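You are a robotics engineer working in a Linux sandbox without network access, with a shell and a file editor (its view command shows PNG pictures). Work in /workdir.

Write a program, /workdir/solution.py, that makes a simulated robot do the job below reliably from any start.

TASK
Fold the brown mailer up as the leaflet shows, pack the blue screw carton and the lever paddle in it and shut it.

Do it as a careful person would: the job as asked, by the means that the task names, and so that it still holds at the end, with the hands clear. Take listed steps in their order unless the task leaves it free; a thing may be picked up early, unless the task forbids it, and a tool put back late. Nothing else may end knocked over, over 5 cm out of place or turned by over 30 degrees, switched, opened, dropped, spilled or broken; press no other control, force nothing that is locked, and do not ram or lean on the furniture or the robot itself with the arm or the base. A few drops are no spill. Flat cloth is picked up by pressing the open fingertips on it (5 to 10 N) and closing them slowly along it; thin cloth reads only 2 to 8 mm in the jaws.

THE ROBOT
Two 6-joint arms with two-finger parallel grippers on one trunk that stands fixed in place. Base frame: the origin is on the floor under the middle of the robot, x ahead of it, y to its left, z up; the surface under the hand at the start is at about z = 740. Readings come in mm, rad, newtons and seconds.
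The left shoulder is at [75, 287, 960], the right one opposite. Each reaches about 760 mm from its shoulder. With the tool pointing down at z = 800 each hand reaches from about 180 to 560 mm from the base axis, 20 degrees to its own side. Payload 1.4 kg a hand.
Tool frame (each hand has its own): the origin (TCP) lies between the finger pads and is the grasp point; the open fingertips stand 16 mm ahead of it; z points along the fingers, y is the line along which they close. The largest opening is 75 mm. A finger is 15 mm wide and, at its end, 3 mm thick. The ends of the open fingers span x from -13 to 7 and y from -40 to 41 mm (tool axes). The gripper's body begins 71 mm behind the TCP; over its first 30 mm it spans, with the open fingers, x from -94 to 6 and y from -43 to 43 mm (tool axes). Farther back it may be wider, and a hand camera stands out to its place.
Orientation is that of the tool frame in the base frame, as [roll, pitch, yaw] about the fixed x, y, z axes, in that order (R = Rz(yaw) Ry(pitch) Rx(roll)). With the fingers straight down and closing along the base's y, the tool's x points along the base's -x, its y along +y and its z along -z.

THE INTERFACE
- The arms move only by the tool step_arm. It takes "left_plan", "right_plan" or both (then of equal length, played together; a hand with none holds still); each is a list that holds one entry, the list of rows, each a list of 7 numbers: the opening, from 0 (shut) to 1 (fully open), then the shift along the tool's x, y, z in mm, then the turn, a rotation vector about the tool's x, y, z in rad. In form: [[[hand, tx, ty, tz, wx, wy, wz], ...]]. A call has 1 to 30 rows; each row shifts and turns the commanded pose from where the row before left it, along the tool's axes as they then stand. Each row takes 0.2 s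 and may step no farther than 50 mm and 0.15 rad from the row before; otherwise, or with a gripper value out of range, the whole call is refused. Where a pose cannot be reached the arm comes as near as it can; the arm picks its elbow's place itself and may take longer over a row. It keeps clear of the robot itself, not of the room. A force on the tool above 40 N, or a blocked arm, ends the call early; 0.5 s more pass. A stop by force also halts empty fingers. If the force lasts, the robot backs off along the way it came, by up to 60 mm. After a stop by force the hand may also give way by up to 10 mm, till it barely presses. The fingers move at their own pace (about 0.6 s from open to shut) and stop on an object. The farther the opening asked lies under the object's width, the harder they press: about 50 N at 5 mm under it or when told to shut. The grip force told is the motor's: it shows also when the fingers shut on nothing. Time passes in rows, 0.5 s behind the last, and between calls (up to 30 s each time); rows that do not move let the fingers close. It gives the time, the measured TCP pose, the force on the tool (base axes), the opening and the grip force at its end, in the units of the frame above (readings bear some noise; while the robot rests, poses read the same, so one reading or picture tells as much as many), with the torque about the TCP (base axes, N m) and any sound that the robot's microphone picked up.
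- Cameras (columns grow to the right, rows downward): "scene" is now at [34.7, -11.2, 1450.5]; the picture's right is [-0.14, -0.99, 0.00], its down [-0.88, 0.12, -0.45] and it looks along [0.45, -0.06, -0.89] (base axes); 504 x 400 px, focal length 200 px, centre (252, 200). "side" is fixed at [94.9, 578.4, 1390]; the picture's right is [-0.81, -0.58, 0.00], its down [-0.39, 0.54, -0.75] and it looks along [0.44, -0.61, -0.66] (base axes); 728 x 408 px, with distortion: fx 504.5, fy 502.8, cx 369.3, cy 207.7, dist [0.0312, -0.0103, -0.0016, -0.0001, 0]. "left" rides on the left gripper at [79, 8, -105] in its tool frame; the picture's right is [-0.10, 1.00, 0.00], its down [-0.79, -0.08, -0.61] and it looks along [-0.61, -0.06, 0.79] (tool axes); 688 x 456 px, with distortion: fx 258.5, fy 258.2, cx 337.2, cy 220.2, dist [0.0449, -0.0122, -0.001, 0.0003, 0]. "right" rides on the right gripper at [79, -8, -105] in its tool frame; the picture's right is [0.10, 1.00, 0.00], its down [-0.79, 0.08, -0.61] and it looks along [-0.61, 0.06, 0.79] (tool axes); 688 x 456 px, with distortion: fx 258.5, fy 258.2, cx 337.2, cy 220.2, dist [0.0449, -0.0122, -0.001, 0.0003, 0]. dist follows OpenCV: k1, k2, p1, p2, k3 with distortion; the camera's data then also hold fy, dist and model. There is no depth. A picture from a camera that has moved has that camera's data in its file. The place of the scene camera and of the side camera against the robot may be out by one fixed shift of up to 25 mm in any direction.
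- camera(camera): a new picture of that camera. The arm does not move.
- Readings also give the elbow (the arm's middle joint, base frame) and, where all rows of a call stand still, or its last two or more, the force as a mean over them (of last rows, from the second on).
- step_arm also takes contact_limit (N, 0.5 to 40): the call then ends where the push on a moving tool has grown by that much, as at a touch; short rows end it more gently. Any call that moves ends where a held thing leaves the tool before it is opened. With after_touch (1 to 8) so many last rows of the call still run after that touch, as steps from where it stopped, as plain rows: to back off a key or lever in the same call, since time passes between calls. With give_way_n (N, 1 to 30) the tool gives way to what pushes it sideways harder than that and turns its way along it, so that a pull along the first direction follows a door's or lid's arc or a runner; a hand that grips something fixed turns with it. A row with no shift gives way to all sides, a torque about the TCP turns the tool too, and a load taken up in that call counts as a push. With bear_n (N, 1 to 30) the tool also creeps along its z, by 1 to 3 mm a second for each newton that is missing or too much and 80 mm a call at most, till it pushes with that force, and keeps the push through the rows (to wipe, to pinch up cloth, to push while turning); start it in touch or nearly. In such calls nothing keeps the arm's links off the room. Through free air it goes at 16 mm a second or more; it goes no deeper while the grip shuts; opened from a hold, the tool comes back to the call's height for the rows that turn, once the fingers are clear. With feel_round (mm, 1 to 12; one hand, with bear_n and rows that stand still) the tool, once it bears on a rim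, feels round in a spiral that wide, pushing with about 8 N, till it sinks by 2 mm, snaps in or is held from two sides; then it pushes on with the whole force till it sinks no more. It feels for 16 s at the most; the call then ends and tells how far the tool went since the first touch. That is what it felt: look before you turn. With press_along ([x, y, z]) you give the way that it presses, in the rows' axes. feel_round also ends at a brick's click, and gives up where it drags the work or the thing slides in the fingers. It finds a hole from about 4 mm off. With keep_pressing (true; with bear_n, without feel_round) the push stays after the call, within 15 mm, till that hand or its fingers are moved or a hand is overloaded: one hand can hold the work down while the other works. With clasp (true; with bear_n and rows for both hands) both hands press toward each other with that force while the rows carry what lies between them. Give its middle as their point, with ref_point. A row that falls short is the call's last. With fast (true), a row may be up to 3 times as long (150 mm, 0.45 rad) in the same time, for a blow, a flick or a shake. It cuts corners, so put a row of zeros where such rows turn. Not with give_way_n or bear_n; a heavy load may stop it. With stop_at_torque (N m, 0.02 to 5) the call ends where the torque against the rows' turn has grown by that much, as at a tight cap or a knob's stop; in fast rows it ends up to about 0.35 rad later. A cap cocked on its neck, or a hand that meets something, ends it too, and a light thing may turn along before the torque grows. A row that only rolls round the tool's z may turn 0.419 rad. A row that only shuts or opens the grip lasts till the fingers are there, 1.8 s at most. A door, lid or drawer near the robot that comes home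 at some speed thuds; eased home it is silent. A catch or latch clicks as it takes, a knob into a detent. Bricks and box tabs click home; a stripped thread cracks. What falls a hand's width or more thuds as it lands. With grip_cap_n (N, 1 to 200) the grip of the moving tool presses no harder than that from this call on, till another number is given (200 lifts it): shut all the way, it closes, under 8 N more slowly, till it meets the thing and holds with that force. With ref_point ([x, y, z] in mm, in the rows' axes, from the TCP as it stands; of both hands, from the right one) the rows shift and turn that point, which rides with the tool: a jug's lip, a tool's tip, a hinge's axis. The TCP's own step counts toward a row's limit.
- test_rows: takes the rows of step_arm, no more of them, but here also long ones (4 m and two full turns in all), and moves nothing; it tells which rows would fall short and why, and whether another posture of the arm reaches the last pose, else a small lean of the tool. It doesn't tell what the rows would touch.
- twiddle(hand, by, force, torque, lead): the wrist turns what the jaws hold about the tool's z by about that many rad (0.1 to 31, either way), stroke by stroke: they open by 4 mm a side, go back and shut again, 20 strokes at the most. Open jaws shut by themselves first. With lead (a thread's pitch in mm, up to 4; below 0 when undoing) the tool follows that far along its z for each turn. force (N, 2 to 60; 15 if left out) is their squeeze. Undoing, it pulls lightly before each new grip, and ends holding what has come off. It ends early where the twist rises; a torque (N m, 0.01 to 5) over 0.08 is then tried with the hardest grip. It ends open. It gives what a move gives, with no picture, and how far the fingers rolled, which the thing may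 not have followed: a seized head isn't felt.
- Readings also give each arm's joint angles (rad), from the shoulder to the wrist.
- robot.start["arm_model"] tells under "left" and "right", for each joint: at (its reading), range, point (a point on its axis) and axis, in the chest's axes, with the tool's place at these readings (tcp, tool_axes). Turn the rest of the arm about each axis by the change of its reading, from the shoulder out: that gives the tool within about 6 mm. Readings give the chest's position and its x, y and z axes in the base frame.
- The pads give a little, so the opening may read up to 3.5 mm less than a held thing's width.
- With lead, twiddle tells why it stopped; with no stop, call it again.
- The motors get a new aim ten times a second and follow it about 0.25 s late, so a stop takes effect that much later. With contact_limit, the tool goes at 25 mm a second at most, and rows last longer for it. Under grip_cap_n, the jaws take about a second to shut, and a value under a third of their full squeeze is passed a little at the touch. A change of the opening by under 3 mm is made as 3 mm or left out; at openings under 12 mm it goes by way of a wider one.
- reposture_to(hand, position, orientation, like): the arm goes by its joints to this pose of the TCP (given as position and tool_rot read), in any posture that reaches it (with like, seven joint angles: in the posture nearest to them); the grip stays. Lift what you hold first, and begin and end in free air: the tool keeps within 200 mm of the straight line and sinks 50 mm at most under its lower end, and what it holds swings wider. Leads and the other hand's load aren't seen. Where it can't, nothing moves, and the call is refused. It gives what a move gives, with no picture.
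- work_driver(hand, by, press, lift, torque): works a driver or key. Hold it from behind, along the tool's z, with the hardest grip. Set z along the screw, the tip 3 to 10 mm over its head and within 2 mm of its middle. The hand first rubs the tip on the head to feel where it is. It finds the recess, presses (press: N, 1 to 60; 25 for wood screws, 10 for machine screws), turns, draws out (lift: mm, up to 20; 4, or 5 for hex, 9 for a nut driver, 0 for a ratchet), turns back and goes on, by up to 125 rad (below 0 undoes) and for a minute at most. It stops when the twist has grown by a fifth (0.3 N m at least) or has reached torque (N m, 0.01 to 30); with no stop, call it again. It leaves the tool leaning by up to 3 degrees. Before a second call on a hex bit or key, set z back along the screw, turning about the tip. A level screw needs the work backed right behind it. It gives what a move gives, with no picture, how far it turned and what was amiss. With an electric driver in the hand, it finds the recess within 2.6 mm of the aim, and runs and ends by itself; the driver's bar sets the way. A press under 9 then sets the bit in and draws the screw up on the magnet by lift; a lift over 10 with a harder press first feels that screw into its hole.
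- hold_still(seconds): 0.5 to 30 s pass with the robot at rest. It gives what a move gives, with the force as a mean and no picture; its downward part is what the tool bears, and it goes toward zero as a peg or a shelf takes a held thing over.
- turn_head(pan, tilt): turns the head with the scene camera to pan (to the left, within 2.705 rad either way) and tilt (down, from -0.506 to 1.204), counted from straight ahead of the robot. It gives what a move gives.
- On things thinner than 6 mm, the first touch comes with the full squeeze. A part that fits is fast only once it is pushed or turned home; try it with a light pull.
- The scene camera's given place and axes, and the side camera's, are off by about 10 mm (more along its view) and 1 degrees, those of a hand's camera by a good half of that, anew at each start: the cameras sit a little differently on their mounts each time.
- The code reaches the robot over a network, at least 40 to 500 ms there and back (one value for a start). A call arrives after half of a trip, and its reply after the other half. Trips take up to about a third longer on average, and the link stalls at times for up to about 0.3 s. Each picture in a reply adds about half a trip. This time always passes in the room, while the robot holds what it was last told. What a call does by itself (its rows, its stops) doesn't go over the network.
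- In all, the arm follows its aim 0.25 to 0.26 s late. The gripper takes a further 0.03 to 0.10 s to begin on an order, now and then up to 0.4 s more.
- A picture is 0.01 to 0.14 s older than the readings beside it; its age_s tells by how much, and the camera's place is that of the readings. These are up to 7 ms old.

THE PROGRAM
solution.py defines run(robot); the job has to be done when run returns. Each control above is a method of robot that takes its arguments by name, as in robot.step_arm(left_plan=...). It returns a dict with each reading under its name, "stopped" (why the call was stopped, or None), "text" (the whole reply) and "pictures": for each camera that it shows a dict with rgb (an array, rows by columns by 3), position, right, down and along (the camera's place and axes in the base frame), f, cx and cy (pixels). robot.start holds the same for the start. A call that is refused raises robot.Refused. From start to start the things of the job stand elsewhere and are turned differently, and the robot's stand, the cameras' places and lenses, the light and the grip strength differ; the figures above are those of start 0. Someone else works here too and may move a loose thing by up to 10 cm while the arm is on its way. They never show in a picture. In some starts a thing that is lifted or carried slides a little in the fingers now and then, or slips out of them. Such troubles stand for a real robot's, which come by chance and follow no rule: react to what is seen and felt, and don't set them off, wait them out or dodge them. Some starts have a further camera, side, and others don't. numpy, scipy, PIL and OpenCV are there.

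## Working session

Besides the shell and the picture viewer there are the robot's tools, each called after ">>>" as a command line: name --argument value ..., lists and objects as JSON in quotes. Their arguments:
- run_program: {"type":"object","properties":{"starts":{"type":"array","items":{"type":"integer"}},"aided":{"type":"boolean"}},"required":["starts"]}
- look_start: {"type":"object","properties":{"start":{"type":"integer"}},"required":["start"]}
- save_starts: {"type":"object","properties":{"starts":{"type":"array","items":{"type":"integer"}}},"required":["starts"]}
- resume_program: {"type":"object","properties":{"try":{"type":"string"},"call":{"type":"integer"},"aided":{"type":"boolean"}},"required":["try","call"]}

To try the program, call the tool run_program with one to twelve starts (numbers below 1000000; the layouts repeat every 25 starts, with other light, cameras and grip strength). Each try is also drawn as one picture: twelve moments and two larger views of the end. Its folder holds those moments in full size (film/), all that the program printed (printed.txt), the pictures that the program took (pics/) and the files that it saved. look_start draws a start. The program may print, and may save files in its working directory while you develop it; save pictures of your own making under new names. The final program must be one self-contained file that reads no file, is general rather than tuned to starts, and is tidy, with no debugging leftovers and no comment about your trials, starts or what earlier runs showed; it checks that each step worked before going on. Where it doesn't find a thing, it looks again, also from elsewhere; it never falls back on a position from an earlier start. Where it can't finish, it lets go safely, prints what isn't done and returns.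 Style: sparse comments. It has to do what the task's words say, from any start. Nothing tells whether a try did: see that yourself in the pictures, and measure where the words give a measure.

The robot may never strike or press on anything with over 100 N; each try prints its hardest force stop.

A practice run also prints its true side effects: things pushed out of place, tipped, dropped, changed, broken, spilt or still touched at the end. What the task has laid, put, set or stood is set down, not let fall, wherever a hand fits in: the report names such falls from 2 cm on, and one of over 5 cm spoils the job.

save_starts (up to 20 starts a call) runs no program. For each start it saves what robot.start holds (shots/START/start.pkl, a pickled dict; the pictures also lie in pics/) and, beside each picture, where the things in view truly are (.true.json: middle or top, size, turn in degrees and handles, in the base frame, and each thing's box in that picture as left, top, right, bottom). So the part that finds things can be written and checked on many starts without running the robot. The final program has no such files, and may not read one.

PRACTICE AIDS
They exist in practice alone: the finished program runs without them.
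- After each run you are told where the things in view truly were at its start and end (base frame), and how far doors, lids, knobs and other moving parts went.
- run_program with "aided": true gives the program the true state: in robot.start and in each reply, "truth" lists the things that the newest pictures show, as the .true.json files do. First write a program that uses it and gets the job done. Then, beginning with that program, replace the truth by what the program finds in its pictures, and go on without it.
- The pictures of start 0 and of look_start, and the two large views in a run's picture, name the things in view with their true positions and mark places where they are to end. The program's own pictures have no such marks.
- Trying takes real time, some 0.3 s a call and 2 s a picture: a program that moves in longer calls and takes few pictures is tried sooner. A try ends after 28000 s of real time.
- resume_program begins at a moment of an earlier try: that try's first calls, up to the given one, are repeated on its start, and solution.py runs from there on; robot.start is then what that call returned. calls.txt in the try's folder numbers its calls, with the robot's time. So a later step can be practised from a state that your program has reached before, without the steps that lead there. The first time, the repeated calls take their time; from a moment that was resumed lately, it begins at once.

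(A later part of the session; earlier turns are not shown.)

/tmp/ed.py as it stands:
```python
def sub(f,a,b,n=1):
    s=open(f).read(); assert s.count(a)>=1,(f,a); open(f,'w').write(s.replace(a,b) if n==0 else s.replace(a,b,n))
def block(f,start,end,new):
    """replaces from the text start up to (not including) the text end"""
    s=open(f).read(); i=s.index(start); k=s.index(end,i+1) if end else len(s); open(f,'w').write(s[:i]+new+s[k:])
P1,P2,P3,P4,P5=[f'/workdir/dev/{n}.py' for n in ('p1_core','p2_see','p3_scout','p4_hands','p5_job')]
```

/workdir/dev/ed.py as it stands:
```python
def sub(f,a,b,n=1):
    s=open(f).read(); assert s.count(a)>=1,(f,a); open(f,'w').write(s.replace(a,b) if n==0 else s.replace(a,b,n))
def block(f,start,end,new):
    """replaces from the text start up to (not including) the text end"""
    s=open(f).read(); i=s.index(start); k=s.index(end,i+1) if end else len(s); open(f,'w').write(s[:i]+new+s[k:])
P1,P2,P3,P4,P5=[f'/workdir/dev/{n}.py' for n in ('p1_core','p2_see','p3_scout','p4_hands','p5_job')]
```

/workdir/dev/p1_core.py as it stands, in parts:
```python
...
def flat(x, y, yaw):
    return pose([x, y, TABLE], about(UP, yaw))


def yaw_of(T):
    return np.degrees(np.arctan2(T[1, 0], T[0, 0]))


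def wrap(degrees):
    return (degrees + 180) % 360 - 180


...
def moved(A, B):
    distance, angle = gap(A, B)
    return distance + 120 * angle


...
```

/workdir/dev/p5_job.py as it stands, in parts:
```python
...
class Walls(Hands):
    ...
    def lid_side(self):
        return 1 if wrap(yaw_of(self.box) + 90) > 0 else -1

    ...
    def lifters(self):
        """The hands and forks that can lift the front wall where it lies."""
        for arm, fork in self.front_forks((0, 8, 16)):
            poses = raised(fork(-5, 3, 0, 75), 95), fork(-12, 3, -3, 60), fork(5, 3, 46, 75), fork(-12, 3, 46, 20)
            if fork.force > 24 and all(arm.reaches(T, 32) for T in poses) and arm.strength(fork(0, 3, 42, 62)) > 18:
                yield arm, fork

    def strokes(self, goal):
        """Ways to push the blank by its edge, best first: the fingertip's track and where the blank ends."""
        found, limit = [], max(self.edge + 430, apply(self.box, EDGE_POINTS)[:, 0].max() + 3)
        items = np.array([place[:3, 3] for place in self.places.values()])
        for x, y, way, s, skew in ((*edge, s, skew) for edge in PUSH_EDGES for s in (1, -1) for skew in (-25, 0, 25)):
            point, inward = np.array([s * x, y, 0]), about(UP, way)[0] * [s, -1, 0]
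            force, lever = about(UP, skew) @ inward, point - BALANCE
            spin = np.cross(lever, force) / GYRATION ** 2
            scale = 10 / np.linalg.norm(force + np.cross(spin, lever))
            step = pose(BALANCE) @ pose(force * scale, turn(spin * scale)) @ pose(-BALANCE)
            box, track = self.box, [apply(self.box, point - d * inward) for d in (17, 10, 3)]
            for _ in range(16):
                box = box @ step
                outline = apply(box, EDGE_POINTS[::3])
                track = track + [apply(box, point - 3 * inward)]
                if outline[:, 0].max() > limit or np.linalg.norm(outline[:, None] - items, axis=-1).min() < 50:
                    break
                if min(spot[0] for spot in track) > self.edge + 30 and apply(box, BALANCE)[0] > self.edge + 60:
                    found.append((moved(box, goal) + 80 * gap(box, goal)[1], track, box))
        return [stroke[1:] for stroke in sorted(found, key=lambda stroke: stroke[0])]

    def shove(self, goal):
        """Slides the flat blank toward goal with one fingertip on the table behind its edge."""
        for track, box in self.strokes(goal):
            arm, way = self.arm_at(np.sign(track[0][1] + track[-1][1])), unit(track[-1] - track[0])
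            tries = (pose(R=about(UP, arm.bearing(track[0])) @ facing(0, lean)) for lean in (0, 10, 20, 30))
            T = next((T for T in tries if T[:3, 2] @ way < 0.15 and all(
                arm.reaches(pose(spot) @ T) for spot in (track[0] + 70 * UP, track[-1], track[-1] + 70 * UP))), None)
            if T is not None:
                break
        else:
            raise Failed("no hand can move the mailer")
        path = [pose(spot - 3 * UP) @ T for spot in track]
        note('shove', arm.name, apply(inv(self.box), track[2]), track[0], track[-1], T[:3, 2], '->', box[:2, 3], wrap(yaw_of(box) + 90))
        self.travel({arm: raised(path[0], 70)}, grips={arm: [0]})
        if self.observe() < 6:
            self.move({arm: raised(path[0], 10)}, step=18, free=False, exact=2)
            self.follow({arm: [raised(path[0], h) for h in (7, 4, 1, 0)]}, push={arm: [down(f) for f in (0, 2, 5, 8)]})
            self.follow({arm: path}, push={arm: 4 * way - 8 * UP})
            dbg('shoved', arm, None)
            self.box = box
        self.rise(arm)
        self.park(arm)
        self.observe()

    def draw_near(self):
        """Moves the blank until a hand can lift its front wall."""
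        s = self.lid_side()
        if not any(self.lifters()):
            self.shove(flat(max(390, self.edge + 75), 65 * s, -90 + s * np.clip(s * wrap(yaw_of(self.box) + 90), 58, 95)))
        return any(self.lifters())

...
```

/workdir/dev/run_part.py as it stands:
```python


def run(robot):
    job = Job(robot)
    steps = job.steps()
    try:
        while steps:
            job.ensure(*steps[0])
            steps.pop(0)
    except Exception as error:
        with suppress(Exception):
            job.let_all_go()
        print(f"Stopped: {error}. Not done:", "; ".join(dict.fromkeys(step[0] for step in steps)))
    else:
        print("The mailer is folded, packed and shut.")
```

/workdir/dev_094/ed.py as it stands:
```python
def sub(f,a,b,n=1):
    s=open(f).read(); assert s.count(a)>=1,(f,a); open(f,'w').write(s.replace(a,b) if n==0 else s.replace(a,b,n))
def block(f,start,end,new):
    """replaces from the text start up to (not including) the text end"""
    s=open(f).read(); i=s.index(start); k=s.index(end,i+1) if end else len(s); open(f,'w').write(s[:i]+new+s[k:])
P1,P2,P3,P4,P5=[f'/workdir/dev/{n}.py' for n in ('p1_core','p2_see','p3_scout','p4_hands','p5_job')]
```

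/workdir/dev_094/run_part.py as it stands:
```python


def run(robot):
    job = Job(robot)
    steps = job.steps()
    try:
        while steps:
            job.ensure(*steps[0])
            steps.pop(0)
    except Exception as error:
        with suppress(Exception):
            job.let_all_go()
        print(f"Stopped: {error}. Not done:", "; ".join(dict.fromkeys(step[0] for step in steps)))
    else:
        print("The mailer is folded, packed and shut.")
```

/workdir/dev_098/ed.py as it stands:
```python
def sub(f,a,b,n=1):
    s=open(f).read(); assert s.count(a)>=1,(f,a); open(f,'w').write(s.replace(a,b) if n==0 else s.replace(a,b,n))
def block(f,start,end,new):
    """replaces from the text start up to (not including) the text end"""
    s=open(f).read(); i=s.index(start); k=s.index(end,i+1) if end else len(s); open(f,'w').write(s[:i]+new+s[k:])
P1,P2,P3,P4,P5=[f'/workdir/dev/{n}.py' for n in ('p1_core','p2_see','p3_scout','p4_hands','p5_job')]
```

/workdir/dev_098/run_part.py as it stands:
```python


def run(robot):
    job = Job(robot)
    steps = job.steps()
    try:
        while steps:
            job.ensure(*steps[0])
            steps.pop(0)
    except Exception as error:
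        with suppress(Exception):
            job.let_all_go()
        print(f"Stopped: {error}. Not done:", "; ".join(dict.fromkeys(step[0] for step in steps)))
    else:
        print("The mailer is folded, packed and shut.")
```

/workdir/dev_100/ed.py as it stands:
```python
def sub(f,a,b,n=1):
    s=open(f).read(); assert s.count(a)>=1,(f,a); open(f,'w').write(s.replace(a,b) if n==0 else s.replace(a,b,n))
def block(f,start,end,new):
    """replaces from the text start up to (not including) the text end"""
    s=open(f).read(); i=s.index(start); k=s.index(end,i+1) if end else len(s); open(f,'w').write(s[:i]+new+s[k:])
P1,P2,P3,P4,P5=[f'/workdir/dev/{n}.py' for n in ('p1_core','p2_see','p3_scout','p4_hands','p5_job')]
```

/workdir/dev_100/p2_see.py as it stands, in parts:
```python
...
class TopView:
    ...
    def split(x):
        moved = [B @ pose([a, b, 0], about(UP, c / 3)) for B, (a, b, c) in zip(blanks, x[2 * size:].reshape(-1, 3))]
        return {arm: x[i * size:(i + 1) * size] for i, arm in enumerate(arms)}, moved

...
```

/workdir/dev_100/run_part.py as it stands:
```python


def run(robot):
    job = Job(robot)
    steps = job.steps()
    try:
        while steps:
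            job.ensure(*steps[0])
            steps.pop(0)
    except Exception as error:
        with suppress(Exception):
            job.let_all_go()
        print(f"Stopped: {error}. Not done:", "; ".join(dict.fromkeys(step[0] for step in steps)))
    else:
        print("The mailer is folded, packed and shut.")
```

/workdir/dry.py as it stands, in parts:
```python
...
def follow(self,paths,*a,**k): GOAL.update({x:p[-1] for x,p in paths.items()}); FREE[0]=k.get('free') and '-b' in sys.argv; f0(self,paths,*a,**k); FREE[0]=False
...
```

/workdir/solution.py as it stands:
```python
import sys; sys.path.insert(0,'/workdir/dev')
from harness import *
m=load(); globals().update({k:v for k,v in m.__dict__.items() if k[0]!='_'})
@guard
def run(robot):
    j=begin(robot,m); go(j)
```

```bash
cd /workdir/dev && cat > /tmp/e.py <<'E'
from ed import *
sub(P5,'''            self.follow({arm: path}, push={arm: 4 * way - 8 * UP})
            dbg('shoved', arm, None)
''','''            push = 7 * way - 7 * UP
            for k in range(0, len(path) + 3, 4):
                self.follow({arm: (path + path[-1:] * 3)[k:k + 4]}, push={arm: push}, rest=2)
                dbg(f'shoved {push}', arm, None)
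                push = push + np.clip(0.15 * (arm.goal - arm.tip())[:3, 3], -3, 3) * [1, 1, 0]
''')
sub(P5,"def strokes(self, goal):","def strokes(self, goals):")
sub(P5,"found.append((moved(box, goal) + 80 * gap(box, goal)[1], track, box))","found.append((min(moved(box, goal) + 80 * gap(box, goal)[1] for goal in goals), track, box))")
sub(P5,'''def shove(self, goal):
        """Slides the flat blank toward goal with one fingertip on the table behind its edge."""
        for track, box in self.strokes(goal):''','''def shove(self, goals):
        """Slides the flat blank toward one of the goals with a fingertip on the table behind its edge."""
        for track, box in self.strokes(goals):''')
sub(P5,'''        s = self.lid_side()
        if not any(self.lifters()):
            self.shove(flat(max(390, self.edge + 75), 65 * s, -90 + s * np.clip(s * wrap(yaw_of(self.box) + 90), 58, 95)))
''','''        s, turned = self.lid_side(), abs(wrap(yaw_of(self.box) + 90))
        if not any(self.lifters()):
            self.shove([flat(max(390, self.edge + 75), y * s, -90 + s * np.clip(turned, *span))
                        for y, span in ((90, (55, 80)), (-55, (100, 125)))])
''')
E
python /tmp/e.py; cd ..; (python dry.py -q -s 1 3 8 10 12 > /tmp/d1.txt &  python dry.py -q -s 18 19 21 22 23 > /tmp/d2.txt; wait); cat /tmp/d1.txt /tmp/d2.txt | cut -c1-170
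```

```text
layout 1 edge 239.0 [423.0, -30.0] 19.0
   shove right [144.  86.   0.] [ 555.8 -151.4  740. ] [516.3   7.8 740. ] [ 0.5  0.1 -0.9] -> [369.5  89. ] 30.2
   front lift left 1 0 25 (32, 42, 40, 38)
layout 3 edge 293.0 [449.0, -89.0] 11.0
   shove right [144.  86.   0.] [ 563.6 -227.7  740. ] [544.7 -54.8 740. ] [ 0.5  0.1 -0.9] -> [409.3  44.3] 23.0
   front lift left 1 8 25 (32, 42, 40, 38)
layout 8 edge 242.0 [426.0, -13.0] 11.0
   shove right [144.  86.   0.] [ 540.6 -151.7  740. ] [527.2  -8.3 740. ] [ 0.5  0.1 -0.9] -> [395.9  96. ] 20.7
   front lift left 1 0 25 (32, 42, 40, 38)
layout 10 edge 293.0 [544.0, -71.0] -134.0
   shove right [-144.   86.    0.] [ 597.9 -242.6  740. ] [545.6 -78.3 740. ] [ 0.3  0.  -0.9] -> [465.2  68.9] -120.5
   front lift left -1 0 25 (32, 42, 40, 38)
layout 12 edge 293.0 [435.0, 82.0] -13.0
   shove left [-144.   86.    0.] [554.3 216.6 740. ] [529.4  44.4 740. ] [ 0.3 -0.1 -0.9] -> [390.7 -49.8] -25.0
   front lift right -1 0 25 (32, 42, 40, 38)
layout 18 edge 293.0 [464.0, 69.0] 12.0
   shove left [-200.    55.5    0. ] [490.4 279.1 740. ] [325.9 228.5 740. ] [ 0.  0. -1.] -> [417.2  42.1] 41.6
   front lift left 1 0 25 (32, 42, 40, 38)
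layout 19 edge 191.0 [338.0, -75.0] 23.0
   shove right [144.  86.   0.] [ 478.9 -186.8  740. ] [498.6 -15.9 740. ] [ 0.3  0.1 -0.9] -> [333.4  13.2] 49.2
   front lift left 1 0 25 (32, 42, 40, 38)
layout 21 edge 335.0 [474.0, -111.0] -8.0
   shove right [200.   55.5   0. ] [ 515.  -318.7  740. ] [ 365.2 -288.6  740. ] [ 0.2 -0.  -1. ] -> [430.8 -91.7] -33.9
   front lift right -1 0 25 (32, 42, 40, 38)
layout 22 edge 287.0 [512.0, -150.0] -119.0
   shove right [-144.   86.    0.] [ 608.5 -301.8  740. ] [ 515.5 -156.6  740. ] [ 0.5 -0.  -0.9] -> [399.7 -35.2] -105.5
   front lift left -1 16 25 (32, 42, 40, 38)
layout 23 edge 293.0 [434.0, 96.0] -40.0
   shove left [-230.5    0.     0. ] [591.2 283.3 740. ] [586.3 112.  740. ] [ 0.5 -0.  -0.9] -> [394.8 -16.2] -56.2
   front lift right -1 0 25 (32, 42, 40, 38)
```

```bash
cd /workdir && for r in 30 48 44 46; do grep -B1 -A1 "STOPPED.*passed" runs/105_start$r/log.txt | cut -c1-200; echo; done; for r in 46 48 49 44 30 28 35; do echo -n "$r: "; grep -E "pinched side wall|click|^STEP 1[012]" runs/105_start$r/log.txt | sed 's/.*click.*/C/; s/.*pinched.* o\([0-9]*\) g.*/p\1/' | tr '\n' ' '; echo; done
```

```text
squeeze -2.5 60.0
  [ 96 STOPPED stopped in row 3 (left hand): the force on the tool passed its limit a forces before [-6.4, 3.0, 28.2] [-5.6, 4.6, -2.1] after [1.9, -2.4, 1.3] [-0.5, 0.7, 0.3] ]
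  [ 97 STOPPED stopped in row 12 (left hand): the force on the tool passed its limit  forces before [1.9, -2.4, 1.3] [-0.5, 0.7, 0.3] after [9.2, -7.9, 2.1] [-0.9, -0.1, -0.4] ]
#98 stroke | box 1 6 1 | front=80 | tip 15 3 18 off -8 3 -3 F -18 24 -16 o46 g2
--
#198 caught | box -1 -1 1 | front=85 Lfe=10 | tip -126 -54 43 off 0 1 0 F -1 10 -4 o6 g0
  [ 199 STOPPED stopped in row 5 (right hand): the force on the tool passed its limit  forces before [-5.8, 0.3, 1.1] [0.4, 2.2, 18.2] after [6.7, -1.9, -0.6] [-0.9, 0.3, 1.4] ]
#203 turned | box 0 -5 -2 | Lfe=152 | tip -58 -46 44 off -8 2 0 F -1 -5 4 o5 g1

#193 caught | box 0 -1 1 | front=84 Lfe=10 | tip -125 -59 42 off 1 -4 -0 F -0 18 -3 o5 g0
  [ 194 STOPPED stopped in row 5 (right hand): the force on the tool passed its limit  forces before [-9.1, -1.0, 1.9] [0.5, 0.9, 20.4] after [7.1, -2.2, -0.5] [0.7, -0.2, 2.2] ]
#198 turned | box 0 1 -1 | front=81 Lfe=157 | tip -54 -47 43 off -4 2 -0 F 0 -4 5 o4 g2

#101 stroke | box 0 -3 0 | front=64 | tip 26 1 19 off 4 1 -1 F -11 13 -27 o57 g9
  [ 102 STOPPED stopped in row 9 (left hand): the force on the tool passed its limit a forces before [-9.6, -1.6, 26.5] [2.0, -1.2, 1.1] after [0.1, 0.3, 3.4] [0.5, 0.8, -0.5] ]
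squeeze -2.5 51.3
--
#307 press 23 5 3 None lean -2 | box -3 -5 2 |  | tip -2 25 16 off 3 -2 -2 F -4 5 -29 o9 g34
  [ 308 STOPPED stopped in row 2 (right hand): the force on the tool passed its limit  forces before [4.3, -2.9, -3.3] [-4.4, -1.3, 25.5] after [0.2, 0.2, 0.5] [0.1, 0.9, 0.0] ]
#310 pinched side wall | box 2 -0 1 | Lbe=72 Rinner=110 Rwall top=70 | tip 91 32 21 off 1 1 1 F -9 8 -5 o8 g58

lift 0 25
  [ 83 STOPPED stopped in row 4 (right hand): the force on the tool passed its limit  forces before [-0.5, -1.5, 1.5] [5.9, 3.2, -3.3] after [0.3, -1.2, 0.4] [-0.4, 0.8, 1.3] ]
squeeze -2.5 69.6

46: STEP 10 p9 C p8 STEP 11 p9 p8 C STEP 12 
48: STEP 10 p8 C STEP 11 p9 p9 C STEP 12 
49: STEP 10 p8 C STEP 11 p9 p8 C STEP 12 
44: STEP 10 p9 p8 C STEP 11 p9 p9 C STEP 12 
30: STEP 10 p8 C STEP 11 p9 p9 C STEP 12 
28: STEP 10 p8 C STEP 11 p9 p9 C STEP 12 
35: STEP 10 p9 p9 p8 C STEP 11 p9 p17 p9 C STEP 12 
```

```bash
cd /workdir && cat build.py && python build.py && python -c "
import ast,sys
src=open('solution.py').read(); t=ast.parse(src); print(len(src.split('\n')),'lines; longest',max(map(len,src.split('\n'))))
import builtins
names={n.id for n in ast.walk(t) if isinstance(n,ast.Name) and isinstance(n.ctx,ast.Load)}
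defs={n.id for n in ast.walk(t) if isinstance(n,ast.Name) and isinstance(n.ctx,ast.Store)}|{n.name for n in ast.walk(t) if isinstance(n,(ast.FunctionDef,ast.ClassDef))}|{a.arg for a in ast.walk(t) if isinstance(a,ast.arg)}|{(a.asname or a.name) for n in ast.walk(t) if isinstance(n,(ast.Import,ast.ImportFrom)) for a in n.names}|{n.name for n in ast.walk(t) if isinstance(n,ast.ExceptHandler)}
print('undefined',names-defs-set(dir(builtins)))
attrs={n.attr for n in ast.walk(t) if isinstance(n,ast.Attribute) and isinstance(n.ctx,ast.Load)}
print('unused',defs-names-attrs)
print('unused attrs',{n.attr for n in ast.walk(t) if isinstance(n,ast.Attribute) and isinstance(n.ctx,ast.Store)}-attrs)
"
```

```text
"""build.py [out] : joins the parts into one file without the development lines"""
import re,sys,glob
src=''.join(open(f).read() for f in sorted(glob.glob('/workdir/dev/p[0-9]_*.py'))+['/workdir/dev/run_part.py'])
out=[]
for l in src.split('\n'):
    if re.match(r'\s*(note|dbg|mark|report|shot)\(|\s*if DRY\[0\]:',l): continue
    out.append(l.replace(' or DRY[0]',''))
s='\n'.join(out).replace('except Failed as error:\n                self.let_all_go','except Failed:\n                self.let_all_go')
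s=re.sub(r'\n{4,}','\n\n\n',s)
assert not re.search(r'\b(DRY|dbg|note|shot|report|mark)\b',s)
compile(s,'s','exec'); open(sys.argv[1] if sys.argv[1:] else '/workdir/solution.py','w').write(s); print(len(s.split('\n')),'lines')
1915 lines
1915 lines; longest 151
undefined set()
unused {None, 'run', 'misfit', '__call__', '_'}
unused attrs {'views'}
```

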